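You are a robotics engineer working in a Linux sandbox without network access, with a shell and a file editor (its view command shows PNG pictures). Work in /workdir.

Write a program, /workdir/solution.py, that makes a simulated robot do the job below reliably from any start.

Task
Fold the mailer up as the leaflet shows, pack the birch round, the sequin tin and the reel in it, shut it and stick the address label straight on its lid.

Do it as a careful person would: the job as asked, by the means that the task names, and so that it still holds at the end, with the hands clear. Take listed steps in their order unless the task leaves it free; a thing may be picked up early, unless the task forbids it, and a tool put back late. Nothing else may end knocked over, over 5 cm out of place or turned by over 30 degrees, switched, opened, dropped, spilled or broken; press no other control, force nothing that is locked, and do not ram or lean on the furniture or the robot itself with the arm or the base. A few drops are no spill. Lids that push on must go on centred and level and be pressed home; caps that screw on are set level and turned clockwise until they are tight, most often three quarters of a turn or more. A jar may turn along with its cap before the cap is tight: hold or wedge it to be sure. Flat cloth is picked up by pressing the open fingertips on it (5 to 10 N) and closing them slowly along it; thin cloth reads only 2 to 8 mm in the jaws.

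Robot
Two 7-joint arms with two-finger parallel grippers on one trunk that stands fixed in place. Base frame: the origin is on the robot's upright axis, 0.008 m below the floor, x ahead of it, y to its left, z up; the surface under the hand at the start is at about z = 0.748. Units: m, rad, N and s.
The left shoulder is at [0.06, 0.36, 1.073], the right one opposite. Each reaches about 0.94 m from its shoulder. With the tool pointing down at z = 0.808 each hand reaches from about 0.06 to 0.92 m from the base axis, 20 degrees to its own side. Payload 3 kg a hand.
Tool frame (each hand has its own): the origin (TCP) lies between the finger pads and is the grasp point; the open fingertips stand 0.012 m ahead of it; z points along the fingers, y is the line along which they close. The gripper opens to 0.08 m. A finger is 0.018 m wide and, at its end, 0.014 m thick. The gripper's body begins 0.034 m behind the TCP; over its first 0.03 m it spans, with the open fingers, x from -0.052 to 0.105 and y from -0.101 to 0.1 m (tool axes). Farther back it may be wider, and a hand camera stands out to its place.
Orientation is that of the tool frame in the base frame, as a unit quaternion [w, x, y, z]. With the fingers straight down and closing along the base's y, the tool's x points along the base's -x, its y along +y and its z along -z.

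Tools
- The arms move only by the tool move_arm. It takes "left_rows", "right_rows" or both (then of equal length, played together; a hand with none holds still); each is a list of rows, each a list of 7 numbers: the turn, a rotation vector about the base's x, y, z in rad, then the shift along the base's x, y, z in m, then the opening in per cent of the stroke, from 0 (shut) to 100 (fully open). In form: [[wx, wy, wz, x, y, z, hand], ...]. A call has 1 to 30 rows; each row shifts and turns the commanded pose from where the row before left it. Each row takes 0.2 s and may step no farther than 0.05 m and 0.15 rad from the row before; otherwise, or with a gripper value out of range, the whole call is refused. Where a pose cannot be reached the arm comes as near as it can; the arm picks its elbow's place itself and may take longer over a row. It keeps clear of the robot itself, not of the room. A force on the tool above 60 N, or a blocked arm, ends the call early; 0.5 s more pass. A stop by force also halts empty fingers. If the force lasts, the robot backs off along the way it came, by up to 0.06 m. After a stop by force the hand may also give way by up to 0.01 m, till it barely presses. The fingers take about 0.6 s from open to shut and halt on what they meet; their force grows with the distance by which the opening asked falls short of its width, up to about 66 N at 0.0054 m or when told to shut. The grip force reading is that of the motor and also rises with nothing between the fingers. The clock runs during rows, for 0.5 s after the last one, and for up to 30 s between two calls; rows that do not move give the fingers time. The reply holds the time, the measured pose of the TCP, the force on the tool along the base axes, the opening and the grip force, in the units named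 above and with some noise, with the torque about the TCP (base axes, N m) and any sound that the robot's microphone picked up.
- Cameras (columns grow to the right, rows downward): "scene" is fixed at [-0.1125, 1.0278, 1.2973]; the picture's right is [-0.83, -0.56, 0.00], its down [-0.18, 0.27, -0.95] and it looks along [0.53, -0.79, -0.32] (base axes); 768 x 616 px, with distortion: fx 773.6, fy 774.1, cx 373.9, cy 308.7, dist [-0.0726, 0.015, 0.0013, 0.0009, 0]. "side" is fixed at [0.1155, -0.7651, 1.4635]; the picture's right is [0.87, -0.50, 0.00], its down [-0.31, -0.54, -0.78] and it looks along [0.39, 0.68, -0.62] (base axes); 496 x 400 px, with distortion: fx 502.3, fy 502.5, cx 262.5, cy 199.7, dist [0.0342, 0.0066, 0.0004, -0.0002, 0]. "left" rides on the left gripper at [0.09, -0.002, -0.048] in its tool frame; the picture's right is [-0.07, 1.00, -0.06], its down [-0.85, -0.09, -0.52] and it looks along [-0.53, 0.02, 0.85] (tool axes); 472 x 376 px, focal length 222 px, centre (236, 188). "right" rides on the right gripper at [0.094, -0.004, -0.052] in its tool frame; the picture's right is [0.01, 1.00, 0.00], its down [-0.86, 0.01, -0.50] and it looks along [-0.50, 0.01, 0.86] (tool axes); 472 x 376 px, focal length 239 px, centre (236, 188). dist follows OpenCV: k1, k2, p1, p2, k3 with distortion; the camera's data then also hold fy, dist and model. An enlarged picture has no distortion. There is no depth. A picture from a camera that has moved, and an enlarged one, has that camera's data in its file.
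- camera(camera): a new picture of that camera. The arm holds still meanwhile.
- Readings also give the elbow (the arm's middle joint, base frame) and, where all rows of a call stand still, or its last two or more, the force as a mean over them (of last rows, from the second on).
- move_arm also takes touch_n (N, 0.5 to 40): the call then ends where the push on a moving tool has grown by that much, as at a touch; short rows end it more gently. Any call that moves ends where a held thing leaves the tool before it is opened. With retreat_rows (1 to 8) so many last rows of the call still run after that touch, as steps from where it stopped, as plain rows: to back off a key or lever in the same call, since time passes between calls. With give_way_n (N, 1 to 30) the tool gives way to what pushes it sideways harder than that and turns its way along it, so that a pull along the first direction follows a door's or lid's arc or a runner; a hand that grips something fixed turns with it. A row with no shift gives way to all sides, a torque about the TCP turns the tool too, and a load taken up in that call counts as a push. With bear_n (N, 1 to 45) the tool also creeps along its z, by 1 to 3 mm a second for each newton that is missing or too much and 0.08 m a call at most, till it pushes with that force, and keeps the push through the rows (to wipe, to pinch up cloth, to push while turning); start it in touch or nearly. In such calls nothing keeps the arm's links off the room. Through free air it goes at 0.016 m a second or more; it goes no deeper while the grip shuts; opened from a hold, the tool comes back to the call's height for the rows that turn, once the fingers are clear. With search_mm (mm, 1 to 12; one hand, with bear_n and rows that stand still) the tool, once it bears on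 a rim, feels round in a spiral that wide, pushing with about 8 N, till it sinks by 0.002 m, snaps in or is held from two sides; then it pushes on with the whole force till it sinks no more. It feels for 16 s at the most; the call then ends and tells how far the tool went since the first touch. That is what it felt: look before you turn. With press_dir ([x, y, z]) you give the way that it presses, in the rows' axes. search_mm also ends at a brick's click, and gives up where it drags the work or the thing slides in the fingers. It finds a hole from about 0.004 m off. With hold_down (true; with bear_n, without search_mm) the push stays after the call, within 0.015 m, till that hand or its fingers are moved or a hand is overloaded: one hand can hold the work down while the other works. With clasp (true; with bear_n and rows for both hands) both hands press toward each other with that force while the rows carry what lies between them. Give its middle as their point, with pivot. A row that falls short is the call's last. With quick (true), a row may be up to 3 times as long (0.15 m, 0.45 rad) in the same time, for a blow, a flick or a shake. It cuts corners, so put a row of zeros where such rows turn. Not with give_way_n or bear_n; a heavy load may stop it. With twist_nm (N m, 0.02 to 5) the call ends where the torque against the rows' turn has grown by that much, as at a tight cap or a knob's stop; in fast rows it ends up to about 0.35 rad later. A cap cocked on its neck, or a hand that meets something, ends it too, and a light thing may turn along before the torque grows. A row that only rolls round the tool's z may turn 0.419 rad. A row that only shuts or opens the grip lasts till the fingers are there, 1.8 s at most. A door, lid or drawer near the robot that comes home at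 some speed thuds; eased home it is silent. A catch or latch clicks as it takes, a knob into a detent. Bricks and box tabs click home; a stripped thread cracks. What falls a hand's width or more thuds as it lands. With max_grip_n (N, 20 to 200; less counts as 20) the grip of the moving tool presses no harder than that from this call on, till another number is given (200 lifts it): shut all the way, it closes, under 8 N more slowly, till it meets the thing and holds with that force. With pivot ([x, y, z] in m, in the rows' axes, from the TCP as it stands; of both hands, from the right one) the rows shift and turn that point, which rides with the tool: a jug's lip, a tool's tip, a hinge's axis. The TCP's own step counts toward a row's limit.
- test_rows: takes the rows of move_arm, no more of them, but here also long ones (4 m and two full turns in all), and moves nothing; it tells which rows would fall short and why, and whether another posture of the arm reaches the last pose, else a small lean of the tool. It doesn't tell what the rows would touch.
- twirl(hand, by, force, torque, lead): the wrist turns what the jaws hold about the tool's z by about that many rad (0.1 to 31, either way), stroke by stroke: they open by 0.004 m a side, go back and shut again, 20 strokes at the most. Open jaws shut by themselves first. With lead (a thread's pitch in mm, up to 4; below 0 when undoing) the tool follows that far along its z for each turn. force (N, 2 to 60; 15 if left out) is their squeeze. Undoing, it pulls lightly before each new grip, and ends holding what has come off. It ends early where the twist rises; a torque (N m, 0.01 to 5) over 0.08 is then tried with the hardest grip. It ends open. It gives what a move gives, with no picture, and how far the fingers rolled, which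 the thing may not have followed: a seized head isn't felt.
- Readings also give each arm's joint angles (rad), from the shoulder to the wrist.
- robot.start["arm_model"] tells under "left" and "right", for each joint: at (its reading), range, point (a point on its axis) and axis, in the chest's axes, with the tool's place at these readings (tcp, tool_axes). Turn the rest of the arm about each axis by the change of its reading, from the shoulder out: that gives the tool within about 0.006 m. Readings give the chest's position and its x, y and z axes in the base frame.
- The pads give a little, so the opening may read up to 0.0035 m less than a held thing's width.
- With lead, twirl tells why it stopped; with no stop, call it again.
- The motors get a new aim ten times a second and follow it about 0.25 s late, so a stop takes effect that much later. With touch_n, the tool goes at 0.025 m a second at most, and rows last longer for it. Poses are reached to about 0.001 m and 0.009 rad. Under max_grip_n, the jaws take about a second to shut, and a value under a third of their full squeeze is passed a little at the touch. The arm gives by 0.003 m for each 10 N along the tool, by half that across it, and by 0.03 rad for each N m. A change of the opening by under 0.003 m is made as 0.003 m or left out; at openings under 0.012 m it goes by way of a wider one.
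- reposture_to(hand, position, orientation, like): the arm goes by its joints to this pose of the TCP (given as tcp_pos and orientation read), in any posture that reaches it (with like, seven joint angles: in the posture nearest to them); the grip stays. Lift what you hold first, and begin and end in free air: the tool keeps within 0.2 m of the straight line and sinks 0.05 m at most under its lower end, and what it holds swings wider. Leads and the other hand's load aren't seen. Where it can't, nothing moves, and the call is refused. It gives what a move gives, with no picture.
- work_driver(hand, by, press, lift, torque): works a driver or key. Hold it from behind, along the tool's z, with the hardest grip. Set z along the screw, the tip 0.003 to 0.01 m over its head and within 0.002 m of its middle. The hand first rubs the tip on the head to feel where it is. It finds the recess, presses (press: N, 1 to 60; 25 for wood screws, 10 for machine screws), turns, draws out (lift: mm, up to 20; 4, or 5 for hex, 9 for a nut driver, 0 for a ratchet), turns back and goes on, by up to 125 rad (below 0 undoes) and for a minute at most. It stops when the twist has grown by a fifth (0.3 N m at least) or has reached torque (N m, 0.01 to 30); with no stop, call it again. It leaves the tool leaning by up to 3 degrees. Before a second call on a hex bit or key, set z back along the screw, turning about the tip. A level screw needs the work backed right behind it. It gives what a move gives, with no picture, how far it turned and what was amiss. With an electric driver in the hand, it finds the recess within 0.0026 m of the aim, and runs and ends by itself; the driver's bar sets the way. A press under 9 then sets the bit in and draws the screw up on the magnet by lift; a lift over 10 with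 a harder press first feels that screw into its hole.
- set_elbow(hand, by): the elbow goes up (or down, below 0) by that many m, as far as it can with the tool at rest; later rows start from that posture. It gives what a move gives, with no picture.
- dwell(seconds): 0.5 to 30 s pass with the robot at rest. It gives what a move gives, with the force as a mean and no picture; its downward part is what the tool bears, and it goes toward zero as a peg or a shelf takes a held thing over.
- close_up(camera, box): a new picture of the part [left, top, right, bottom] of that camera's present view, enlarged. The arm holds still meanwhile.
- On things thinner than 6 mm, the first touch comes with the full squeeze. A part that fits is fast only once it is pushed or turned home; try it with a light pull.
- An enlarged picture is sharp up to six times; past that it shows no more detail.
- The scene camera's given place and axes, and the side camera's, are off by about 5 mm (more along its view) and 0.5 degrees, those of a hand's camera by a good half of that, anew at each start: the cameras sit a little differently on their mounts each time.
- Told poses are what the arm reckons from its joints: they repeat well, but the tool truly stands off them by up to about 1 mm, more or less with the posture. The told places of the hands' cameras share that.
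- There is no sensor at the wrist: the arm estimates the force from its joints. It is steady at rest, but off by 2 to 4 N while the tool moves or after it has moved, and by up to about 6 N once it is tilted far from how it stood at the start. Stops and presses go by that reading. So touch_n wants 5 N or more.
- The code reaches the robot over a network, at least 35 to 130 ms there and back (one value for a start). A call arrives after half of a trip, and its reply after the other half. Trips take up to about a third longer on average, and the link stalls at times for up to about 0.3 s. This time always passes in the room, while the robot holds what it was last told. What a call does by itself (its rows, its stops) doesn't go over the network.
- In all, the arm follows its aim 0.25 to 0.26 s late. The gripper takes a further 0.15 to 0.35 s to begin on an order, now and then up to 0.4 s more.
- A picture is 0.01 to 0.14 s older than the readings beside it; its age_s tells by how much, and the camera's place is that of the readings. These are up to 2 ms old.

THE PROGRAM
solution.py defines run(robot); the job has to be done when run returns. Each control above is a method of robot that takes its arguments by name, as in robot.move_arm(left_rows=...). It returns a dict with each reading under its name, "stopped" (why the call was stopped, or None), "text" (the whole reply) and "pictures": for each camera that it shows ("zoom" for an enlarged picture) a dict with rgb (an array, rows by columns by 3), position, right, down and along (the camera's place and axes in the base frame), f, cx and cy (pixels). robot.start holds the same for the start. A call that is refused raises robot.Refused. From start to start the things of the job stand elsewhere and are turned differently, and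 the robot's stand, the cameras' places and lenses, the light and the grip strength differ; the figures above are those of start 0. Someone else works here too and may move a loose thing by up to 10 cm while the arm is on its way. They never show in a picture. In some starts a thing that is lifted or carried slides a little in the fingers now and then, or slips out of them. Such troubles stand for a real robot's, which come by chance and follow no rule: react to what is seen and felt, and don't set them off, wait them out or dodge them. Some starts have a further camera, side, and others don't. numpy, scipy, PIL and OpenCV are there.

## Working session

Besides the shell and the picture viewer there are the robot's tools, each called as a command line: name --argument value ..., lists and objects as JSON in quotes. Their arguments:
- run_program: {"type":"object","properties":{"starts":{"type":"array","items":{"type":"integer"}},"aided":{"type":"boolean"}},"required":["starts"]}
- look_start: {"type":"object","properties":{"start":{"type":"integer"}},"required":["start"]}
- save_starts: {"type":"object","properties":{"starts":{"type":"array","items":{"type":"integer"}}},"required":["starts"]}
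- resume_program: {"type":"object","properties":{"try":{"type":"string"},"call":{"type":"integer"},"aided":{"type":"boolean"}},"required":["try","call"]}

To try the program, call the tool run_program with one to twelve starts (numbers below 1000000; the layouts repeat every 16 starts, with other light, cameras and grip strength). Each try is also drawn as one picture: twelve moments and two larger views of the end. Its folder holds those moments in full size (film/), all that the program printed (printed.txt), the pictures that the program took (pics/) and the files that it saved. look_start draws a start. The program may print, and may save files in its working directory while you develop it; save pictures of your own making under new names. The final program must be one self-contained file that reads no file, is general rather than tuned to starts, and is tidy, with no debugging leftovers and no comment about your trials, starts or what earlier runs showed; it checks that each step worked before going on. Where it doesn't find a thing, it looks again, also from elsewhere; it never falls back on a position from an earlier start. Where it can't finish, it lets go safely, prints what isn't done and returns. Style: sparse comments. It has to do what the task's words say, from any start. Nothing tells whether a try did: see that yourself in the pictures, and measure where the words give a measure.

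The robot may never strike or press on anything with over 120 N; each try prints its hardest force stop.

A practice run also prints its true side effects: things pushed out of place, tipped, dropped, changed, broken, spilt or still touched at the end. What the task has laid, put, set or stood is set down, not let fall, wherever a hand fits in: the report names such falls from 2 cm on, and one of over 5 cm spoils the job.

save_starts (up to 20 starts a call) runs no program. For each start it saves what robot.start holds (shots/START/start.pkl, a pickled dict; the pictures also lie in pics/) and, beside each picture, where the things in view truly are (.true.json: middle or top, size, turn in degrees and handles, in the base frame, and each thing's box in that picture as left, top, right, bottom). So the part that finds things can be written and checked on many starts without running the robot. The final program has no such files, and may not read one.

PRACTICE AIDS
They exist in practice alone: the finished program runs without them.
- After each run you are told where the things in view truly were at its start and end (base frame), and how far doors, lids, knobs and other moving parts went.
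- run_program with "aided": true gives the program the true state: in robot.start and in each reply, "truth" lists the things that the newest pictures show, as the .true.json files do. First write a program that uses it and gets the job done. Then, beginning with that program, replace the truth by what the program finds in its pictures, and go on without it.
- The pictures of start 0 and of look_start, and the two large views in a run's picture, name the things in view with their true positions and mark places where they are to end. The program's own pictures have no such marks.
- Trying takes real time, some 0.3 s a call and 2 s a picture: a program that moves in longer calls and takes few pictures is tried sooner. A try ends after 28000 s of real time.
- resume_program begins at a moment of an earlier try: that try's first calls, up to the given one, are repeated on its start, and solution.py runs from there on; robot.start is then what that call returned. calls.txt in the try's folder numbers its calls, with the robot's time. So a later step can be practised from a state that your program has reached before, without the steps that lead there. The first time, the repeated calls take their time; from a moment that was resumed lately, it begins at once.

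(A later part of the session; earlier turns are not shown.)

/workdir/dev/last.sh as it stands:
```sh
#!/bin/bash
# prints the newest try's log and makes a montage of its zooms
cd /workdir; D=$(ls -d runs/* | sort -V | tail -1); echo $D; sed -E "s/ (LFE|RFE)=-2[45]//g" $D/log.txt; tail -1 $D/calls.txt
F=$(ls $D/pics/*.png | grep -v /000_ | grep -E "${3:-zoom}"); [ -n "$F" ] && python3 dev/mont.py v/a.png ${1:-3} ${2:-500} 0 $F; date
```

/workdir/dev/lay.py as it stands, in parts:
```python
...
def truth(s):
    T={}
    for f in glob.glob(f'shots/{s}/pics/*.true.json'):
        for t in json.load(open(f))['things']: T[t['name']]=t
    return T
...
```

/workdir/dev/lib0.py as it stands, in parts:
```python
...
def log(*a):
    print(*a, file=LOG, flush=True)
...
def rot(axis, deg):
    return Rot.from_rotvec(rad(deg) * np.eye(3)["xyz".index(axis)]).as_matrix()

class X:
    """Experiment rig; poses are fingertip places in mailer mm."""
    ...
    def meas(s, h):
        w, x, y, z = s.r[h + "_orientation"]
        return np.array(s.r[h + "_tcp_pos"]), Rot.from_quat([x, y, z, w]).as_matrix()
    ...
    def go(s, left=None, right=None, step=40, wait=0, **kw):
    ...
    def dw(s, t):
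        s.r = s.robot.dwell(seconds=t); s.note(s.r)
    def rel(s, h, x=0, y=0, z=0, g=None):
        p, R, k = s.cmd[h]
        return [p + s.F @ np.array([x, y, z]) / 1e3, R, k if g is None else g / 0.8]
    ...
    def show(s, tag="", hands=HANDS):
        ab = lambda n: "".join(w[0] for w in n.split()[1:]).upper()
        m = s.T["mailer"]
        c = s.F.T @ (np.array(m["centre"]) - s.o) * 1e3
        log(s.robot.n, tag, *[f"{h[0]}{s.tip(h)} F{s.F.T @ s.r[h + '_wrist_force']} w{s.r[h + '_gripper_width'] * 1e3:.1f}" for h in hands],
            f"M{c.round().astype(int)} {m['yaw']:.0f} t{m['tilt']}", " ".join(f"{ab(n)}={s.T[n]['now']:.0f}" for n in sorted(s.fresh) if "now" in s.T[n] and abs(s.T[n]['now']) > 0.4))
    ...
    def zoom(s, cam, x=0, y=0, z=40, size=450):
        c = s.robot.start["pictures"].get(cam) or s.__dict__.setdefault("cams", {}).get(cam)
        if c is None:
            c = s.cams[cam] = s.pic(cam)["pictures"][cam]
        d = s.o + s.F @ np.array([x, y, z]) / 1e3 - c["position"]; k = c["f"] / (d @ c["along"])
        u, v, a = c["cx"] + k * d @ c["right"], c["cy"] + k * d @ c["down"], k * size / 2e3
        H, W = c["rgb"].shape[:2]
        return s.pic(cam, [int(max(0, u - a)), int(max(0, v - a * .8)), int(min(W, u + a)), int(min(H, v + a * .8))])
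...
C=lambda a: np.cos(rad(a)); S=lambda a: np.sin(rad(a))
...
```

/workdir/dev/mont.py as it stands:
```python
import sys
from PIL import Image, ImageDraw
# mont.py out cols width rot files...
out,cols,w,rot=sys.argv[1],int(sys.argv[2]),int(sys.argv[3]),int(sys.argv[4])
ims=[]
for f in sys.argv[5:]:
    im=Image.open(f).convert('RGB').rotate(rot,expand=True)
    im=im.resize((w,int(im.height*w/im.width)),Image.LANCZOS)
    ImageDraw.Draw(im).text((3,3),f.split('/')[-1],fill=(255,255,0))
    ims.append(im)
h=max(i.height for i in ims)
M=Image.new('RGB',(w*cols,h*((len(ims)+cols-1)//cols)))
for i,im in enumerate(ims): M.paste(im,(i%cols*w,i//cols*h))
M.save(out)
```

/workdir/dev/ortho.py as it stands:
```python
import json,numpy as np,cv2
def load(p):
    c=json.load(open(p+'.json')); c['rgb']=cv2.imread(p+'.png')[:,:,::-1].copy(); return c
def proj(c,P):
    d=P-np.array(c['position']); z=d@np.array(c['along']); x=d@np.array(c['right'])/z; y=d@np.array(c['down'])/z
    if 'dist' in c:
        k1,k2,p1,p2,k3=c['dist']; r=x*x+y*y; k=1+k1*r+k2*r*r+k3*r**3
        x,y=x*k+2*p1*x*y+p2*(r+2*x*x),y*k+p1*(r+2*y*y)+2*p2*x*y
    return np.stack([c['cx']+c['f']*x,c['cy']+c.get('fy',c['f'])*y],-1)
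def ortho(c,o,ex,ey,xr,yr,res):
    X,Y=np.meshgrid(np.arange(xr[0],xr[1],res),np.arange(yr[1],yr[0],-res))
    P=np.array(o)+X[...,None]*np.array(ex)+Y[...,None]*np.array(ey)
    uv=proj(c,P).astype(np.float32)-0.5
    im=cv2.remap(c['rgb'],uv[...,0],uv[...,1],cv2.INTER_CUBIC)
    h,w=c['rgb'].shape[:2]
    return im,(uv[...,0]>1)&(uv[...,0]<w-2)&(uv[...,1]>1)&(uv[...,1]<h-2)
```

View /workdir/start0/pics/000_scene.png

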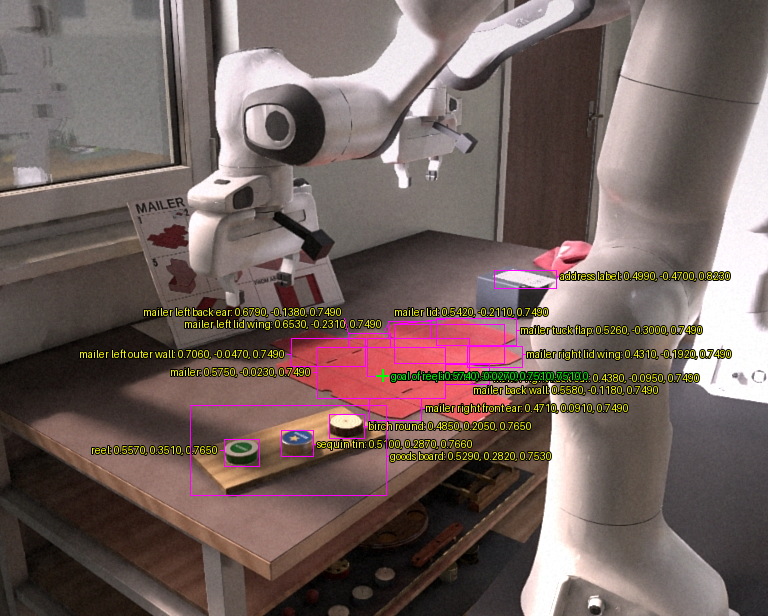

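```bash
cd /workdir && cat runs/024_start10/log.txt | cut -c1-260; echo; cat runs/026_start10/log.txt | cut -c1-240; ls v
```

```text
2 in l[-86.7 173.   28.5] F[-1.6 -0.3  2.2] w14.0 M[0 0 1] -87 t0 LLW=84
4 palm l[-87.8 172.8  25.4] F[-1.1 -0.7  4.3] w8.0 M[0 0 1] -87 t0 LLW=87
5 pinch l[-86.8 171.9  25.9] F[-2.  -1.9  3.2] w2.8 M[0 0 1] -87 t0 LLW=91
9 front l[-85.4 171.5  25.8] F[ 2.6 -2.5  3.5] w2.8 r[ 73.7 -60.7  32. ] F[-2.4  2.4 -2. ] w2.8 M[3 1 1] -86 t0 FW=89 LLW=90 RFE=-25
10 (12, 25) l[-85.9 156.   55. ] F[ 2.1 -2.4  0.8] w2.8 M[3 0 3] -86 t1 BW=8 FW=90 LLW=90 L=15 RFE=-25
11 (32, 50) l[-86.9 130.2  86. ] F[-0.2  2.8  1. ] w2.8 M[ 3 -3  9] -86 t7 BW=12 FW=97 LLW=90 L=30 RFE=-25 ROW=1
12 (50, 50) l[-89.1 120.6 104. ] F[-3.6  9.4  3.2] w2.8 M[ 3 -6 14] -85 t12 BW=13 FW=103 LLW=90 L=26 RFE=-25 ROW=1
13 (70, 50) l[-89.7  98.2 115.1] F[-4.1  7.   2.9] w2.8 M[ 3 -7  7] -84 t6 BW=45 FW=97 LLW=90 L=2 RFE=-25 ROW=1
14 (85, 50) l[-88.3  80.  118.5] F[-1.1  6.3  0.9] w2.8 M[ 3 -6  4] -85 t2 BW=68 FW=93 LLW=89 L=-17 RFE=-25 ROW=1
     c [55.6  4. ] 76.2
15 (100, 50) l[-88.1  55.6 120.7] F[-1.1  4.6  0.6] w2.8 M[ 3 -7  2] -84 t1 BW=88 FW=92 LLW=89 L=-37 RFE=-25 ROW=1
     c [53.8  4.5] 95.1
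16 (110, 50) l[-87.6  41.5 117.2] F[0.4 4.2 1. ] w2.8 M[ 3 -7  1] -84 t0 BW=101 FW=92 LLW=89 L=-48 RFE=-25 ROW=1
     c [55.3  4.3] 108.4
17 (120, 50) l[-87.3  31.8 114.3] F[-0.5  2.5  5.1] w2.8 M[ 3 -7  1] -84 t0 BW=110 FW=91 LLW=89 LOW=1 L=-57 RFE=-25 ROW=1
     c [53.5  4.3] 115.3
18 (130, 50) l[-86.7  19.5 108.2] F[-1.3  0.2  7. ] w2.8 M[ 3 -7  1] -84 t0 BW=121 FW=91 LLW=89 LOW=1 L=-69 RFE=-25 ROW=1
     c [51.   3.8] 124.7
19 (140, 50) l[-86.    7.6  99. ] F[0.5 0.1 8.1] w2.8 M[ 3 -7  1] -84 t0 BW=134 FW=91 LFE=-25 LLW=89 L=-82 RFE=-25
     c [49.2  3.1] 135.7
20 (148, 50) l[-85.6   1.8  92.8] F[ 0.9  5.4 11.2] w2.8 M[ 3 -7  1] -84 t0 BW=141 FW=90 LBE=-10 LFE=-25 LLW=88 L=-88 RBE=-10 RFE=-25
     c [48.4  2.8] 142.1
21 (154, 50) l[-85.7  -2.3  86.9] F[-0.8  4.5 13.7] w2.8 M[ 3 -7  1] -84 t0 FW=90 LBE=-25 LFE=-25 LLW=88 L=-94 RBE=-25 RFE=-25
     c [48.2  2.7] 147.9
22 (158, 50) l[-85.5  -5.   82.4] F[-0.   3.3 14.7] w2.8 M[ 3 -7  1] -84 t0 FW=90 LBE=-40 LFE=-25 LLW=88 L=-99 RBE=-39 RFE=-25 RLW=1
     c [48.   2.5] 152.0
25 top l[-85.4  -5.7  81.2] F[ 0.1  2.1 12.5] w2.8 r[ 75.  -64.   31.4] F[ 1.7 -5.3  2.8] w3.2 M[ 3 -7  1] -84 t0 FW=91 LBE=-46 LFE=-25 LLW=88 L=-100 RBE=-43 RFE=-25 RLW=3
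[0.859, 0.353, -0.197, 2.356, -1.155, 0.243, -1.272]
26 (140, 50) l[-86.6   4.8  94. ] F[ 3.4  2.7 -1. ] w2.8 M[ 2 -5  2] -85 t0 BW=140 FW=90 LBE=-22 LFE=-25 LLW=88 L=-88 RBE=-21 RFE=-25
27 (120, 45) l[-86.1  26.5 108.1] F[ 1.1  0.2 -0.1] w2.8 M[ 3 -3  2] -85 t1 BW=123 FW=92 LBE=-22 LLW=89 L=-77 RBE=-21 RFE=-25
28 (90, 30) l[-85.5  72.6 112.9] F[1.6 0.  3.5] w2.8 M[ 3 -2  1] -86 t0 BW=95 FW=90 LBE=-22 LLW=90 L=-63 RBE=-21 RFE=-25
31 off l[-110.2   61.2  182.6] F[ 1.1 -0.9  0.2] w70.4 r[ 74.3 -61.7  31.6] F[0.  0.2 1.3] w2.8 M[5 0 1] -87 t0 BW=78 FW=90 LBE=-22 LLW=52 L=-58 RBE=-21 RFE=-24
32 off l[-110.2   61.2  182.6] F[ 1.1 -0.9  0.2] w70.4 r[ 74.3 -61.7  31.6] F[0.  0.2 1.3] w2.8 M[5 0 1] -87 t0 BW=78 FW=90 LBE=-22 LLW=52 L=-58 RBE=-21 RFE=-24

2 s l[-200.5   21.   170.2] F[ 3.7 -0.9  0.7] w0.0 r[ 69.1 -61.3  31.5] F[-0.9  0.5  0.6] w2.8 M[-1  0  1] -87 t0 BW=77 FW=90 LBE=-22 LLW=52 RBE=-21 RFE=-24
3 behind l[-137.9  118.9   42.1] F[3.5 1.1 1.8] w0.0 M[-1  0  1] -87 t0 BW=76 FW=90 LBE=-22 LLW=52 RFE=-24
    [0.087, 0.681, 0.211, 2.028, 1.538, 0.855, 0.517]
4 45 l[-133.1   47.4   45.1] F[1.2 3.7 2.8] w0.0 M[-1 -1  4] -87 t2 FW=92 LBE=29 LFE=-24 LIW=1 LLW=52 LOW=-2 LWT=1 RFE=-24 ROW=1
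   SHORT left 0.02109768703461321 0.02151898047307234 [0.723, 0.442, -0.075, 2.283, 0.728, 0.321, 1.613]
5 90 l[-114.5   30.4   53.1] F[-32.9  15.8  10.8] w0.0 M[ 2 -3  8] -87 t4 FW=92 LBE=57 LFE=-24 LIW=2 LLW=50 LOW=-14 LWT=8 RFE=-24 ROW=4
6 130 l[-62.6  19.5  45.5] F[-23.2   6.9   4.6] w0.0 M[14  5  2] -94 t0 BW=92 FW=91 LBE=120 LFE=-24 LLW=103 LWT=1 RFE=-24 ROW=1
   SHORT left 0.020272380791783777 0.020019106121595596 [0.33, 0.272, 0.108, 2.438, 1.566, 0.663, 0.62]
7 off l[-158.7    6.7   95.4] F[ 3.4 -0.5  2. ] w0.0 M[0 0 1] -87 t0 FW=90 LBE=66 LFE=-24 LIW=1 LLW=58 LWT=1 RFE=-24
8 behind l[-137.4 -105.4   42. ] F[4.2 0.1 0.7] w0.0 M[0 0 1] -87 t0 BW=77 FW=90 LFE=-24 LIW=1 LWT=1 RBE=-21 RFE=-24
    [0.318, 0.379, 0.169, 2.623, 2.021, 0.92, 0.124]
9 45 l[-132.6  -46.    44. ] F[ 4.3 -0.8 -0.1] w0.0 M[1 2 1] -88 t0 BW=76 FW=90 LBE=66 LFE=39 LIW=1 LWT=1 RFE=-24
10 90 l[-99.9 -18.4  48.6] F[-0.1 -1.9  1.1] w0.0 M[1 1 1] -87 t0 BW=76 FW=90 LBE=66 LFE=98 LIW=1 LWT=1 RFE=-24
11 130 l[-69.  -24.4  48.7] F[1.2 0.2 0.5] w0.0 M[0 0 1] -87 t0 BW=76 FW=90 LBE=66 LFE=146 LIW=1 LWT=1 RFE=-24
12 off l[-176.3  -19.   100.4] F[ 3.2 -0.8  1.7] w0.0 M[0 0 1] -87 t0 BW=76 FW=90 LBE=66 LFE=81 LIW=1 LWT=1 RFE=-24
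14 off l[-176.3  -19.   100.4] F[ 3.2 -0.8  1.7] w0.0 r[ 69.5 -61.4  31.1] F[ 0.7 -1.4 -0.2] w2.8 M[0 0 1] -87 t0 BW=76 FW=90 LBE=66 LFE=81 LIW=1 LWT=1 RFE=-24
16 rolled l[-274.6   -0.7   51.2] F[ 2.3 -0.1  0.4] w0.0 M[ 4  1 31] -86 t13 BW=76 FW=92 LIW=1 LWT=1 RBE=-18 RFE=-26 RIW=2 ROW=9 RWT=2
17 under l[-229.7    0.7   52.8] F[-5.4  0.1  2.7] w0.0 M[ 5  2 30] -87 t13 BW=76 FW=92 LIW=1 LOW=1 LWT=1 RBE=-18 RFE=-28 RIW=2 ROW=9 RWT=2
18 unroll l[-216.    -0.7   51.8] F[-1.1  0.2  1.6] w0.0 M[2 0 2] -87 t0 BW=78 FW=90 LBE=66 LFE=82 LIW=11 LOW=22 LWT=12 RFE=-25 ROW=1 RWT=1
19 45 67 l[-183.6   -1.6   92.3] F[ 1.   0.  -1.2] w0.0 M[1 1 2] -87 t0 BW=72 FW=88 LBE=70 LFE=84 LIW=9 LOW=44 LWT=12 RFE=-25 ROW=1 RWT=1
20 70 112 l[-120.6   -1.3  113.6] F[ 0.7 -1.2  1.5] w0.0 M[1 1 2] -87 t1 FW=90 LBE=85 LFE=89 LIW=6 LLW=58 LOW=80 LWT=9 RFE=-25 ROW=1 RWT=1
21 88 148 l[-101.4   -0.1   99.8] F[ 0.1 -0.   4.4] w56.4 M[1 1 2] -87 t1 FW=90 LBE=94 LFE=90 LIW=22 LLW=58 LOW=90 LWT=32 RFE=-25 ROW=1 RWT=1
22 90 180 l[-90.8  -0.6  78.3] F[-1.2 -0.8  3.7] w56.4 M[1 1 2] -87 t1 BW=68 FW=90 LBE=96 LFE=90 LIW=51 LOW=90 LWT=39 RFE=-25 ROW=1 RWT=1
23 205 l[-82.7   0.2  65. ] F[ 0.2 -0.7  5.9] w39.2 M[1 1 2] -87 t0 BW=69 FW=90 LBE=94 LFE=90 LIW=86 LOW=90 LWT=26 RFE=-25 ROW=1 RWT=1
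24 225 l[-82.4   0.1  60.1] F[ 1.4 -3.2 16.5] w34.4 M[1 1 2] -87 t0 BW=69 FW=89 LBE=90 LFE=90 LIW=99 LOW=90 LWT=22 RFE=-25 ROW=1 RWT=1
25 245 l[-84.1   0.5  59.7] F[ 4.8 -7.3 33.6] w31.2 M[1 1 2] -87 t0 BW=69 FW=89 LBE=89 LFE=90 LIW=108 LOW=90 LWT=16 RFE=-25 ROW=1 RWT=1
   SHORT left 0.022103966442309348 0.035187170570543165 [0.958, 0.443, -0.239, 2.253, 0.274, 0.438, 0.543]
26 260 l[-84.5   1.   59.2] F[12.8 -7.  38. ] w29.6 M[0 1 2] -87 t0 BW=69 FW=89 LBE=89 LFE=90 LIW=110 LOW=90 LWT=15 RFE=-25 ROW=1 RWT=1
   STOP stopped in row 2 (left hand): the force on the tool passed its limit at 72 N (the readings are from after the stop); the commanded pose is now the mea
27 pinch l[-83.8   1.6  59.9] F[ 1.6 -0.9  5.3] w39.6 M[1 2 2] -87 t0 BW=69 FW=89 LBE=89 LFE=90 LIW=101 LOW=89 LWT=19 RFE=-25 ROW=1 RWT=1
   SHORT left 0.02435094719556796 0.03989140920214454 [0.944, 0.445, -0.229, 2.253, 0.274, 0.429, 0.539]
   SHORT left 0.026061845116430993 0.04949559303849301 [1.011, 0.34, -0.323, 2.274, 0.147, 0.588, 0.641]
29 off l[-106.3   -1.7   96.3] F[ 0.5 -1.4  0.8] w30.0 M[0 1 2] -87 t0 FW=89 LBE=79 LFE=88 LIW=71 LLW=57 LOW=64 LWT=22 RFE=-25 RWT=1
30 off l[-106.3   -1.7   96.3] F[ 0.5 -1.4  0.8] w30.0 r[ 68.4 -60.2  31.9] F[-2.2 -0.6 -0.9] w2.8 M[0 1 2] -87 t0 FW=89 LBE=79 LFE=88 LIW=71 LLW=57 LOW=64 LWT=22 RFE=-25 RWT=1
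a.png
all_left.png
all_right.png
all_scene.png
all_side.png
```

```bash
cd /workdir && sed -n '48,56p' runs/024_start10/calls.txt | cut -c1-150; cat <<'EOF' | dev/mk.sh
def run(robot):
    x=X(robot); P=x.P; R=['right']; L=['left']; x.cmd['right'][2]=0; x.cmd['left'][2]=0
    x.show('start'); p0,R0=x.meas('left'); b0=x.T['mailer back wall']['now'] if 'mailer back wall' in x.T else 153; A0=52
    hp=lambda b: x.o+x.F@np.array([0,61.5+69*C(b),1.5+69*S(b)])/1e3
    def ch(b,A,g=0):
        Q=x.F@rot('x',A-A0)@x.F.T
        return [hp(b)+Q@(p0-hp(b0)),Q@R0,g/.8]
    x.cmd['left'][0]=p0-np.array([0,0,.003])
    prev=(b0,A0)
    for k in ((160,55),(164,58),(168,60),(172,62),(150,58),(120,52),(90,52),(70,52),(55,52),(85,52)):
        x.go(left=[ch(*w) for w in np.linspace(prev,k,4)[1:]],step=10,wait=1); x.show(str(k),L); prev=k
        if k[0] in (172,55): x.dw(3); x.zoom('side',0,60,80,500); x.show('top'); log(x.r['left_joint angles'])
    x.go(left=ch(*k,g=10),wait=3); x.go(left=x.rel('left',x=-25,g=70),step=5,wait=2); x.go(left=x.rel('left',z=60,y=-70),step=12); x.show('off')
    x.zoom('side',0,60,80,500); x.show('off')
EOF
```

```text
48 97.0 s move_arm
49 98.5 s move_arm
50 99.9 s move_arm
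51 103.5 s dwell
52 103.6 s camera
53 103.8 s close_up
54 105.2 s move_arm
55 106.6 s move_arm
56 108.6 s move_arm
```

resume_program --try "024_start10" --call 50 --aided true

```text
start 10: the program ran to its end; ended at 131 s after 19 calls; force stops 0; side effects: post box front is still touched; picture: runs/027_start10/film.png
truly, at the start (base frame, m): mailer middle [0.479, -0.068, 0.743], turned -87.0 degrees; birch round middle [0.449, 0.339, 0.758], turned 166.0 degrees; mailer inside top [0.483, -0.068, 0.745], turned -87.0 degrees; sequin tin middle [0.525, 0.308, 0.758], turned 34.0 degrees; reel middle [0.572, 0.235, 0.759], turned 80.0 degrees; address label middle [0.481, -0.391, 0.817], turned -106.0 degrees; mailer right outer wall middle [0.486, -0.201, 0.743], turned to 0.0 degrees (shut 90.0, open 0.0); mailer right wall top middle [0.489, -0.238, 0.743], turned to 0.0 degrees (shut 90.0, open 0.0); mailer right inner wall middle [0.491, -0.276, 0.743], turned to 0.0 degrees (shut 90.0, open 0.0); mailer right back ear middle [0.58, -0.185, 0.743], turned to 0.0 degrees (shut 90.0, open 0.0); label feeder middle [0.506, -0.399, 0.779], turned -106.0 degrees; mailer right front ear middle [0.391, -0.196, 0.743], turned to -0.0 degrees (shut 90.0, open 0.0); mailer back wall middle [0.575, -0.062, 0.743], turned to -0.0 degrees (shut 90.0, open 0.0); mailer right lid wing middle [0.676, -0.169, 0.743], turned to 0.0 degrees (shut 90.0, open 0.0); goods board middle [0.512, 0.303, 0.746], turned -132.0 degrees; mailer front wall middle [0.383, -0.073, 0.743], turned to 0.0 degrees (shut 90.0, open 0.0)
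truly, at the end (base frame, m): mailer middle [0.48, -0.072, 0.743], turned -87.0 degrees; birch round middle [0.449, 0.339, 0.758], turned 166.0 degrees; mailer inside top [0.484, -0.072, 0.745], turned -87.0 degrees; sequin tin middle [0.525, 0.308, 0.758], turned 34.0 degrees; reel middle [0.572, 0.235, 0.759], turned 80.0 degrees; address label middle [0.481, -0.391, 0.817], turned -106.0 degrees; mailer right front ear middle [0.413, -0.196, 0.776], turned to -24.5 degrees (shut 90.0, open 0.0); mailer front wall middle [0.418, -0.076, 0.777], turned to 89.9 degrees (shut 90.0, open 0.0); mailer right outer wall middle [0.487, -0.205, 0.743], turned to 0.5 degrees (shut 90.0, open 0.0); mailer right wall top middle [0.489, -0.243, 0.744], turned to 0.1 degrees (shut 90.0, open 0.0); mailer back wall middle [0.544, -0.069, 0.778], turned to 85.8 degrees (shut 90.0, open 0.0); mailer left lid wing middle [0.584, 0.036, 0.859], turned to 51.7 degrees (shut 90.0, open 0.0); mailer right back ear middle [0.568, -0.184, 0.775], turned to -40.6 degrees (shut 90.0, open 0.0); mailer right inner wall middle [0.491, -0.28, 0.744], turned to -0.0 degrees (shut 90.0, open 0.0); mailer left front ear middle [0.401, 0.044, 0.776], turned to -24.5 degrees (shut 90.0, open 0.0); mailer left back ear middle [0.554, 0.049, 0.775], turned to -36.0 degrees (shut 90.0, open 0.0)
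truly, parts that move: mailer right outer wall turns from 90 (shut) to 0 (open) degrees: 0 at the start, 0 to 1.4 on the way, 0.5 at the end; mailer right wall top turns from 90 (shut) to 0 (open) degrees: 0 at the start, 0 to 0.1 on the way, 0.1 at the end; mailer right inner wall turns from 90 (shut) to 0 (open) degrees: 0 at the start, 0 to 0 on the way, -0 at the end; mailer right back ear turns from 90 (shut) to 0 (open) degrees: 0 at the start, -74.1 to 0.1 on the way, -40.6 at the end; mailer right front ear turns from 90 (shut) to 0 (open) degrees: -0 at the start, -24.6 to -0 on the way, -24.5 at the end; mailer back wall turns from 90 (shut) to 0 (open) degrees: -0 at the start, -0 to 140.9 on the way, 85.8 at the end; mailer right lid wing turns from 90 (shut) to 0 (open) degrees: 0 at the start, 0 to 13.9 on the way, 7.3 at the end; mailer front wall turns from 90 (shut) to 0 (open) degrees: 0 at the start, 0 to 102.7 on the way, 89.9 at the end
```

```bash
cd /workdir && dev/last.sh
```

```text
runs/027_start10
0 start l[-87.8   6.6  82.3] F[ 0.1  3.3 14.7] w2.8 r[ 69.1 -60.6  31.5] F[ 0.5 -4.9  0.9] w3.2 M[0 0 1] -84 t0 FW=90 LBE=-40 LLW=88 L=-99 RBE=-39 RLW=1
1 (160, 55) l[-88.    2.1  78.2] F[ 0.8  7.2 13.1] w2.8 M[0 0 1] -84 t0 FW=89 LBE=-55 LLW=88 L=-100 RBE=-52 RLW=4
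2 (164, 58) l[-88.2  -1.5  74.7] F[ 1.6  9.  17.4] w2.8 M[0 1 1] -84 t0 FW=87 LBE=-66 LLW=88 L=-101 RBE=-61 RLW=7
3 (168, 60) l[-88.2  -3.9  71.7] F[ 0.9 11.  23.9] w2.8 M[0 1 1] -84 t0 FW=86 LBE=-74 LLW=88 L=-102 RBE=-68 RLW=10
4 (172, 62) l[-88.   -5.1  70.6] F[ 0.8 13.9 33.2] w2.8 M[0 1 1] -84 t0 FW=85 LBE=-77 LLW=88 L=-102 RBE=-70 RLW=11
7 top l[-88.1  -5.4  70. ] F[ 0.5 13.5 30.4] w2.8 r[ 70.3 -62.   31.4] F[ 4.5 -8.3 -1.8] w3.2 M[0 1 1] -83 t0 FW=85 LBE=-79 LLW=88 L=-102 RBE=-74 RLW=14
[1.007, 0.38, -0.288, 2.34, -1.576, 0.325, -0.798]
8 (150, 58) l[-89.5   2.5  80.3] F[ 2.7  3.4 -3.5] w2.8 M[-2  2  3] -84 t1 FW=88 LBE=-62 LLW=87 L=-99 RBE=-74 RLW=7 ROW=1
9 (120, 52) l[-87.9  32.1 106.7] F[ 3.3  1.  -0.5] w2.8 M[-2  4  3] -85 t1 BW=127 FW=90 LBE=-44 LLW=88 L=-76 RBE=-41 ROW=1
10 (90, 52) l[-87.5  65.6 117.5] F[ 3.9 -2.8  4.7] w2.8 M[-2  4  1] -85 t0 BW=98 FW=90 LBE=-44 LLW=89 L=-47 RBE=-41 ROW=1
11 (70, 52) l[-85.3  87.  117.2] F[ 5.9 -6.1 11.5] w2.8 M[1 5 1] -86 t0 BW=82 FW=90 LBE=-40 LLW=89 L=-32 RBE=-42 ROW=1
12 (55, 52) l[-83.1 103.3 114.4] F[ 9.2 -5.6 21.1] w2.8 M[2 7 1] -86 t0 BW=81 FW=89 LBE=-36 LLW=88 L=-43 RBE=-41 ROW=1
14 top l[-83.4 103.7 114.2] F[ 8.6 -5.  20.9] w2.8 r[ 68.9 -56.9  32.2] F[-2.2  4.8  0. ] w2.8 M[2 8 1] -86 t0 BW=81 FW=89 LBE=-36 LLW=88 L=-44 RBE=-41 ROW=1
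[0.646, 0.405, -0.086, 2.185, -0.826, 0.274, -1.74]
15 (85, 52) l[-87.9  73.2 115.2] F[ 3.9 -0.9 -1.3] w2.8 M[-1  4  2] -85 t1 BW=101 FW=91 LBE=-36 LLW=88 L=-64 RBE=-41 ROW=0
18 off l[-113.8    1.2  175.8] F[-0.7 -1.3  0.5] w69.6 r[ 68.8 -58.1  31.6] F[-1.8  2.1 -0.1] w2.8 M[2 7 1] -87 t0 BW=86 FW=90 LBE=-36 LLW=52 RBE=-41 ROW=0
19 off l[-113.8    1.2  175.8] F[-0.7 -1.3  0.5] w69.6 r[ 68.8 -58.1  31.6] F[-1.8  2.1 -0.1] w2.8 M[2 7 1] -87 t0 BW=86 FW=90 LBE=-36 LLW=52 RBE=-41 ROW=0
69 130.4 s close_up
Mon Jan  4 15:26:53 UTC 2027
```

View /workdir/v/a.png

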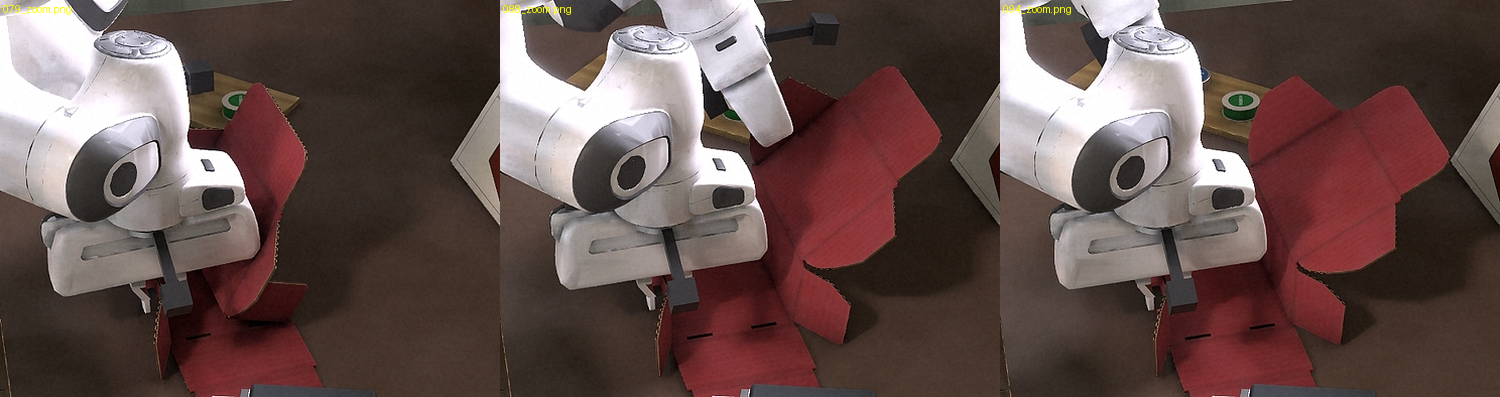

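```bash
cd /workdir && cat dev/lay.py | head -20; python3 - <<'EOF'
import sys,json,glob,numpy as np
for s in range(16):
    if s==8: continue
    T={}
    for f in glob.glob(f'shots/{s}/pics/*.true.json'):
        d=json.load(open(f)); d=d if isinstance(d,list) else d.get('things',d)
        for t in d: T[t['name']]=t
    m=T['mailer']; a=np.radians(m['yaw']); R=np.array([[np.cos(a),np.sin(a)],[-np.sin(a),np.cos(a)]])
    if s==0: print(m); print(T.get('mailer lid')); print(T.get('mailer inside'))
    print(s,m.get('size'),' '.join(f"{''.join(w[0] for w in n.split()[1:]).upper()}{(R@(np.array(t['centre'][:2])-m['centre'][:2])*1e3).round().astype(int)}" for n,t in sorted(T.items()) if n in('mailer lid','mailer tuck flap','mailer left inner wall','mailer right inner wall','mailer front wall')), [T[n]['size'] for n in ('reel','sequin tin','birch round','address label') if n in T])
EOF
```

```text
import sys; sys.path.insert(0,'dev')
from ortho import *
import glob,os
def truth(s):
    T={}
    for f in glob.glob(f'shots/{s}/pics/*.true.json'):
        for t in json.load(open(f))['things']: T[t['name']]=t
    return T
if __name__=='__main__':
    tiles=[]
    for s in [i for i in range(16) if i!=8]:
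        T=truth(s); z=T['mailer']['foot_top_z'][0]; res=.004
        acc=None
        for cam in ('scene','side','left','right'):
            p=f'shots/{s}/pics/000_{cam}'
            if not os.path.exists(p+'.png'): continue
            c=load(p); im,ok=ortho(c,[0,0,z],[0,-1,0],[1,0,0],(-.76,.76),(0.1,1.1),res)
            if acc is None: acc=im.copy()
            acc[ok]=im[ok]
        acc=np.clip(255*(acc/255.)**.7,0,255).astype(np.uint8)
{'name': 'mailer', 'centre': [0.575, -0.023, 0.749], 'size': [0.196, 0.123, 0.003], 'yaw': 170.0, 'tilt': 0, 'foot_top_z': [0.748, 0.751], 'box': [0, 120, 57, 236]}
{'name': 'mailer lid', 'centre': [0.542, -0.211, 0.749], 'moves': 'turns', 'axis': [-0.98, 0.17, 0.0], 'pivot': [0.552, -0.152, 0.749], 'now': 0.0, 'shut_open': [90.0, 0.0]}
{'name': 'mailer inside', 'top': [0.574, -0.027, 0.751], 'size': [0.152, 0.096], 'yaw': 170.0}
0 [0.196, 0.123, 0.003] L[  0 191] TF[  0 281] [[0.045, 0.045, 0.015], [0.044, 0.044, 0.017], [0.049, 0.049, 0.015], [0.076, 0.114, 0.0]]
1 [0.196, 0.123, 0.003] L[  0 190] RIW[208  -1] TF[  0 281] [[0.046, 0.046, 0.016], [0.049, 0.049, 0.017], [0.055, 0.055, 0.016], [0.076, 0.114, 0.0]]
2 [0.196, 0.123, 0.003] L[ -1 190] TF[ -1 281] [[0.045, 0.045, 0.017], [0.048, 0.048, 0.016], [0.056, 0.056, 0.015], [0.076, 0.114, 0.0]]
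3 [0.196, 0.123, 0.003] RIW[207   0] [[0.045, 0.045, 0.015], [0.047, 0.047, 0.016], [0.053, 0.053, 0.016], [0.076, 0.114, 0.0]]
4 [0.196, 0.123, 0.003] L[ -1 190] TF[ -1 281] [[0.049, 0.049, 0.017], [0.046, 0.046, 0.015], [0.055, 0.055, 0.015], [0.076, 0.114, 0.0]]
5 [0.196, 0.123, 0.003] FW[  0 -95] RIW[208  -1] [[0.051, 0.051, 0.016], [0.044, 0.044, 0.016], [0.048, 0.048, 0.017], [0.076, 0.114, 0.0]]
6 [0.196, 0.123, 0.003] FW[  0 -96] LIW[-208    1] RIW[208  -1] [[0.048, 0.048, 0.016], [0.048, 0.048, 0.016], [0.05, 0.05, 0.017], [0.076, 0.114, 0.0]]
7 [0.196, 0.123, 0.003] FW[ -1 -96] LIW[-209    1] [[0.044, 0.044, 0.017], [0.049, 0.049, 0.016], [0.056, 0.056, 0.015], [0.076, 0.114, 0.0]]
9 [0.196, 0.123, 0.003] FW[  0 -95] LIW[-208    1] RIW[208   0] [[0.05, 0.05, 0.015], [0.043, 0.043, 0.016], [0.049, 0.049, 0.016], [0.076, 0.114, 0.0]]
10 [0.196, 0.123, 0.003] FW[  0 -96] RIW[208   1] [[0.044, 0.044, 0.016], [0.047, 0.047, 0.016], [0.053, 0.053, 0.015], [0.076, 0.114, 0.0]]
11 [0.196, 0.123, 0.003] FW[  1 -96] RIW[209   2] [[0.047, 0.047, 0.017], [0.046, 0.046, 0.016], [0.05, 0.05, 0.016], [0.076, 0.114, 0.0]]
12 [0.196, 0.123, 0.003] FW[  0 -97] LIW[-209   -1] RIW[208   0] [[0.047, 0.047, 0.017], [0.044, 0.044, 0.017], [0.053, 0.053, 0.015], [0.076, 0.114, 0.0]]
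13 [0.196, 0.123, 0.003] L[  2 191] RIW[208  -2] TF[  3 282] [[0.044, 0.044, 0.017], [0.048, 0.048, 0.016], [0.049, 0.049, 0.016], [0.076, 0.114, 0.0]]
14 [0.196, 0.123, 0.003] RIW[208  -1] [[0.048, 0.048, 0.016], [0.042, 0.042, 0.016], [0.05, 0.05, 0.016], [0.076, 0.114, 0.0]]
15 [0.196, 0.123, 0.003] FW[  0 -96] LIW[-208   -2] RIW[208   1] [[0.047, 0.047, 0.016], [0.043, 0.043, 0.017], [0.049, 0.049, 0.017], [0.076, 0.114, 0.0]]
```

```bash
cd /workdir && ls runs/003_start4 runs/007_start15; for r in 003_start4 005_start15 007_start15; do echo == $r; (cat runs/$r/log.txt 2>/dev/null || cat runs/$r/printed.txt) | cut -c1-170 | tail -14; done; echo; cut -c1-150 runs/012_start10/log.txt | head -24; cut -c1-150 runs/018_start10/log.txt | head -8
```

```text
runs/003_start4:
calls.txt
film
film.png
pics
printed.txt
solution.py

runs/007_start15:
calls.txt
film
film.png
log.txt
pics
printed.txt
solution.py
== 003_start4
== 005_start15
a40 r[  71.3 -130.    36.5] F[ 2.3 -6.9  1.2] w0.0 M[0 0 2] -100 t0 FW=34
a50 r[  71.  -121.8   45.8] F[  3.8 -10.1   6. ] w0.0 M[0 0 2] -100 t0 FW=44
off r[  70.4 -151.4   60.9] F[-0.5 -0.1  2.7] w0.0 M[0 1 2] -100 t0 FW=17
70 r[ 71.1 -98.5  53. ] F[-0.9 -1.4  0.2] w0.0 M[-1  4  2] -100 t0 FW=66
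off r[  70.8 -129.7   22.7] F[0.8 0.2 2.1] w0.0 M[-1  4  2] -100 t0 FW=29
90 r[ 70.  -75.8  58.7] F[-2.6 -1.3  2.3] w0.0 M[-1  4  2] -100 t0 FW=85
off r[  70.1 -122.4   32. ] F[-0.3  0.5  3.9] w0.0 M[-1  4  2] -100 t0 FW=41
110 r[ 69.5 -55.9  57.6] F[-2.6 -4.5  1.7] w0.0 M[-1  4  2] -100 t0 FW=105
off r[  70.5 -114.7   39.5] F[-1.7  1.2  2. ] w0.0 M[-1  4  2] -100 t0 FW=52
130 r[ 69.6 -41.2  53.8] F[  4.6 -17.5  22.7] w0.0 M[-2  7  2] -97 t0 FW=113
off r[  70.5 -114.9   40.1] F[-1.6  0.8  2.6] w0.0 M[-2  7  2] -97 t0 FW=59
dwell r[  70.5 -114.9   40.1] F[-1.7  0.9  2.7] w0.0 M[-2  7  2] -97 t0 FW=59
dwell r[  70.5 -114.9   40.1] F[-1.7  0.8  2.8] w0.0 M[-2  7  2] -97 t0 FW=59
dwell r[  70.5 -114.9   40.1] F[-1.7  0.7  2.8] w0.0 M[-2  6  2] -97 t0 FW=59
== 007_start15
{'yaw': 0, 'rx': -50, 'ry': 0, 'g': 0} tip [ 2.4 98.4 41.2] err 0.12 [ 0. -3.  1.] [0.39, -0.14, -0.1] [0.323, 1.463, 0.323, 0.445, 0.113, 1.859, 0.656]
{'yaw': 0, 'rx': -60, 'ry': 0, 'g': 0} tip [ 4.8 94.5 67.9] err 0.26 [ 0. -3.  2.] [0.32, -0.03, -0.19] [0.288, 1.466, 0.475, 0.408, 0.003, 1.937, 0.7]
{'yaw': 0, 'rx': -70, 'ry': 0, 'g': 0} tip [ 6.4 93.1 85.2] err 0.41 [-0. -2.  3.] [0.27, -0.18, -0.14] [0.253, 1.407, 0.504, 0.499, 0.0, 1.932, 0.716]
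{'yaw': 0, 'rx': 20, 'ry': 0, 'g': 0} tip [ 5.7 95.2 92.4] err 0.41 [1. 3. 1.] [-0.31, 0.1, -0.15] [1.11, 0.684, -0.588, 1.967, -1.22, 0.229, 2.077]
{'yaw': 0, 'rx': 35, 'ry': 0, 'g': 0} tip [ 5.8 94.1 93.3] err 0.40 [2. 2. 1.] [-0.39, -0.02, -0.16] [1.709, 1.229, -1.136, 2.114, -0.319, -0.098, 1.737]
{'yaw': 0, 'rx': 0, 'ry': 20, 'g': 0} tip [ 6.  96.  90.9] err 0.41 [4. 0. 3.] [-0.18, 0.46, 0.13] [0.607, 0.602, -0.087, 2.117, -0.192, -0.108, 1.011]
{'yaw': 0, 'rx': 0, 'ry': 35, 'g': 0} tip [ 6.7 95.8 90.7] err 0.40 [1. 3. 1.] [-0.19, -0.01, 0.09] [0.166, 0.695, 0.37, 2.169, -0.012, -0.374, 0.709]
{'yaw': 0, 'rx': 0, 'ry': 50, 'g': 0} tip [ 7.4 96.3 91. ] err 0.41 [1. 3. 2.] [-0.25, 0.13, 0.05] [-0.197, 0.929, 0.691, 2.176, -0.176, -0.574, 0.623]
{'yaw': 0, 'rx': 0, 'ry': 65, 'g': 0} tip [  7.4  95.  183.6] err 0.40 [-0.  0.  1.] [0.08, 0.04, 0.17] [-0.639, 1.243, 1.244, 2.281, 0.089, -0.579, 0.054]
{'yaw': 0, 'rx': 0, 'ry': -35, 'g': 0} tip [  6.9  95.1 183.9] err 0.40 [2. 1. 2.] [-0.19, 0.09, -0.23] [0.686, 0.644, 0.056, 1.552, -0.744, 1.288, 1.147]
{'yaw': -90, 'rx': 0, 'ry': 0, 'g': 0} tip [ 12.   91.3 184.2] err 0.39 [ 2. -0.  2.] [0.01, 0.1, -0.13] [1.333, 0.974, -1.031, 1.421, 0.487, 1.4, 2.072]
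{'yaw': -90, 'rx': 0, 'ry': 40, 'g': 0} tip [ 12.   91.2 180.1] err 0.39 [ 3. -2.  3.] [0.03, 0.3, 0.26] [1.316, 0.635, -0.911, 1.888, 1.005, 0.873, 1.63]
{'yaw': -90, 'rx': 0, 'ry': 60, 'g': 0} tip [ 10.4  91.1 179.3] err 0.40 [ 0. -1.  3.] [0.21, 0.12, 0.19] [1.178, 0.539, -0.775, 1.984, 1.412, 0.824, 1.246]
{'yaw': -90, 'rx': 0, 'ry': 75, 'g': 0} tip [ 10.2  90.5 178.7] err 0.40 [1. 1. 2.] [-0.01, -0.01, 0.15] [1.086, 0.527, -0.724, 2.033, 1.721, 0.951, 0.96]

table l[ -69.7 -150.6    0.2] F[ 0.9 -1.8  4.9] w0.0 r[86.  33.2  2.7] F[  5.  -10.   30.8] w80.0 M[0 0 1] -87 t0 
edge l[ -70.6 -144.4    0.8] F[ 1.   0.3 -0.1] w0.0 M[0 0 1] -87 t0 
flick l[ -70.6 -143.8    0.8] F[ 1.6 -6.9  0.8] w0.0 M[0 0 1] -87 t0 
flick l[ -70.7 -143.7    3.4] F[ 2.  -6.5 -0.2] w0.0 M[0 0 1] -87 t0 FW=2
flick l[ -70.6 -142.5   10.8] F[-1.2 -6.  -1.1] w0.0 M[0 0 1] -87 t0 FW=8
flick l[ -70.8 -139.7   23. ] F[-1.2 -7.  -0.6] w0.0 M[0 0 1] -87 t0 FW=19
flick l[ -71.1 -134.8   34.4] F[-1.3 -7.   0.7] w0.0 M[0 0 1] -87 t0 FW=29
flick l[ -71.2 -128.1   44.2] F[-1.5 -7.3  2.1] w0.0 M[0 0 1] -87 t0 FW=39
rel l[ -70.1 -141.4    3.1] F[ 1.2 -3.1  0.5] w0.0 M[0 0 1] -87 t0 FW=14
60 l[ -70.5 -107.7   52. ] F[ 0.7 -3.3 -0.7] w0.0 M[0 0 1] -87 t0 FW=62
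140 l[-70.  -30.   39.8] F[ -1.4 -10.2   6.5] w0.0 M[0 0 1] -87 t0 FW=140 LFE=-8 RFE=-8
153 l[-70.1 -23.7  31.5] F[ -2.2 -14.3  12.1] w0.0 M[0 0 1] -87 t0 FW=149 LFE=-34 RFE=-34
off l[ -70.9 -109.2  104. ] F[ 1.2 -0.7 -0.1] w0.0 M[-1  1  1] -87 t0 FW=88 LFE=-25 RFE=-25
table l[-205.7    2.1    2.8] F[-5.5 -6.6 29.7] w80.0 r[ 30.1 290.2   2.6] F[-0.4  0.   1.3] w60.0 M[1 0 1] -87 t0 LFE=-25
edge r[ 31.1 282.5   3. ] F[-0.4  4.2  1.3] w60.0 M[1 0 1] -87 t0 LFE=-25
flick r[ 31.  282.1   3. ] F[ 0.3  9.5 -0.1] w60.8 M[1 0 1] -87 t0 LFE=-25
flick r[ 30.9 282.1   6.9] F[0.1 8.1 0. ] w60.8 M[1 0 1] -87 t0 LFE=-25 L=1
flick r[ 31.3 281.3  14.4] F[-0.6  9.1 -0.1] w60.8 M[ 1 -1  1] -87 t0 LFE=-25 L=2
flick r[ 31.6 279.9  25.8] F[ 1.7 12.3 -0.5] w61.2 M[ 1 -1  1] -87 t0 LFE=-25 L=4 TF=2
flick r[ 32.6 276.5  37.2] F[ 1.6 14.6  0.6] w61.6 M[ 1 -2  1] -87 t0 LFE=-25 L=6 TF=6
flick r[ 29.8 257.3  50.7] F[-0.7  0.6 -1.6] w60.0 M[ 1 -2  1] -87 t0 LFE=-25
rel r[ 29.3 284.7   5.2] F[-1.  -0.3 -0.9] w60.0 M[ 1 -2  1] -87 t0 LFE=-25
90 r[ 29.8 220.6  56.8] F[ 0.2  0.1 -1.9] w60.0 M[ 1 -2  1] -87 t0 LFE=-25
in r[ 30.1 244.4  34.4] F[-1.3 -1.3 -1.7] w9.6 M[ 1 -2  1] -87 t0 LFE=-25
4 table l[-169.4  202.7    0.2] F[ 0.1 -2.   2.6] w0.0 r[ 70.7 200.1   3.9] F[  2.5 -15.1  33.7] w70.0 M[1 0 1] -87 t0 
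6 edge l[-160.   202.6    0.5] F[-0.3 -1.   0.4] w0.0 M[1 0 1] -87 t0 
7 flick l[-119.3  202.3   57.9] F[-1.6 -0.4  3.6] w0.0 M[1 0 1] -87 t0 LLW=72
8 rel l[-114.2  194.2   75. ] F[ 1.1 -0.8  1. ] w79.6 M[1 0 1] -87 t0 LLW=34
9 straddle l[-118.8  195.1   16.7] F[ 0.3 -1.1  1.9] w79.6 M[1 0 1] -87 t0 LLW=33
10 in l[-86.8 194.8  25.5] F[-1.8 -0.6  1.9] w13.6 M[1 0 1] -87 t0 LLW=83
11 pinch l[-86.4 194.8  25.5] F[-1.8  0.3  2.1] w2.8 M[1 0 1] -87 t0 LLW=91
   STOP stopped in row 11 (right hand): the force on the tool passed its limit at 132 N (the readings are from after the stop); the commanded pose is 
```

```bash
cd /workdir && cat > dev/lay2.py <<'EOF'
import sys; sys.path.insert(0,'dev')
from lay import *
import cv2
tiles=[]
for s in [i for i in range(16) if i!=8]:
    T=truth(s); z=T['mailer']['foot_top_z'][0]; res=.004; acc=None
    for cam in ('scene','side','left','right'):
        p=f'shots/{s}/pics/000_{cam}'
        if not os.path.exists(p+'.png'): continue
        c=load(p); im,ok=ortho(c,[0,0,z],[0,-1,0],[1,0,0],(-.76,.76),(0.1,1.1),res)
        if acc is None: acc=im.copy()
        acc[ok]=im[ok]
    acc=np.ascontiguousarray(np.clip(255*(acc/255.)**.7,0,255).astype(np.uint8))
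    px=lambda p:(int((.76-p[1])/res),int((1.1-p[0])/res))
    names=[]
    for n,t in T.items():
        if n.startswith('mailer') or 'size' not in t or 'centre' not in t: continue
        a=np.radians(t.get('yaw',0)); R=np.array([[np.cos(a),-np.sin(a)],[np.sin(a),np.cos(a)]])
        P=[px(np.array(t['centre'][:2])+R@(np.array(t['size'][:2])*k/2)) for k in ([1,1],[1,-1],[-1,-1],[-1,1])]
        cv2.polylines(acc,[np.array(P)],True,(0,255,0),1); names.append(n)
    for v in (.3,.5,.7,.9): cv2.line(acc,px((v,.76)),px((v,.72)),(255,255,0))
    cv2.putText(acc,str(s),(20,20),0,.6,(255,255,0),2); tiles.append(acc)
    print(s,[(n,T[n]['centre'],T[n]['size']) for n in names if n not in('reel','sequin tin','birch round','address label','label feeder','goods board')])
tiles.append(tiles[0]*0)
im=np.vstack([np.hstack(tiles[i:i+4]) for i in range(0,16,4)])
from PIL import Image; Image.fromarray(im).save('v/b.png')
EOF
python3 dev/lay2.py; cat dev/ortho.py
```

```text
0 []
1 []
2 []
3 []
4 []
5 []
6 []
7 []
9 []
10 []
11 []
12 []
13 []
14 [('leaflet', [0.969, -0.126, 0.865], [0.42, 0.193, 0.265])]
15 []
import json,numpy as np,cv2
def load(p):
    c=json.load(open(p+'.json')); c['rgb']=cv2.imread(p+'.png')[:,:,::-1].copy(); return c
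def proj(c,P):
    d=P-np.array(c['position']); z=d@np.array(c['along']); x=d@np.array(c['right'])/z; y=d@np.array(c['down'])/z
    if 'dist' in c:
        k1,k2,p1,p2,k3=c['dist']; r=x*x+y*y; k=1+k1*r+k2*r*r+k3*r**3
        x,y=x*k+2*p1*x*y+p2*(r+2*x*x),y*k+p1*(r+2*y*y)+2*p2*x*y
    return np.stack([c['cx']+c['f']*x,c['cy']+c.get('fy',c['f'])*y],-1)
def ortho(c,o,ex,ey,xr,yr,res):
    X,Y=np.meshgrid(np.arange(xr[0],xr[1],res),np.arange(yr[1],yr[0],-res))
    P=np.array(o)+X[...,None]*np.array(ex)+Y[...,None]*np.array(ey)
    uv=proj(c,P).astype(np.float32)-0.5
    im=cv2.remap(c['rgb'],uv[...,0],uv[...,1],cv2.INTER_CUBIC)
    h,w=c['rgb'].shape[:2]
    return im,(uv[...,0]>1)&(uv[...,0]<w-2)&(uv[...,1]>1)&(uv[...,1]<h-2)
```

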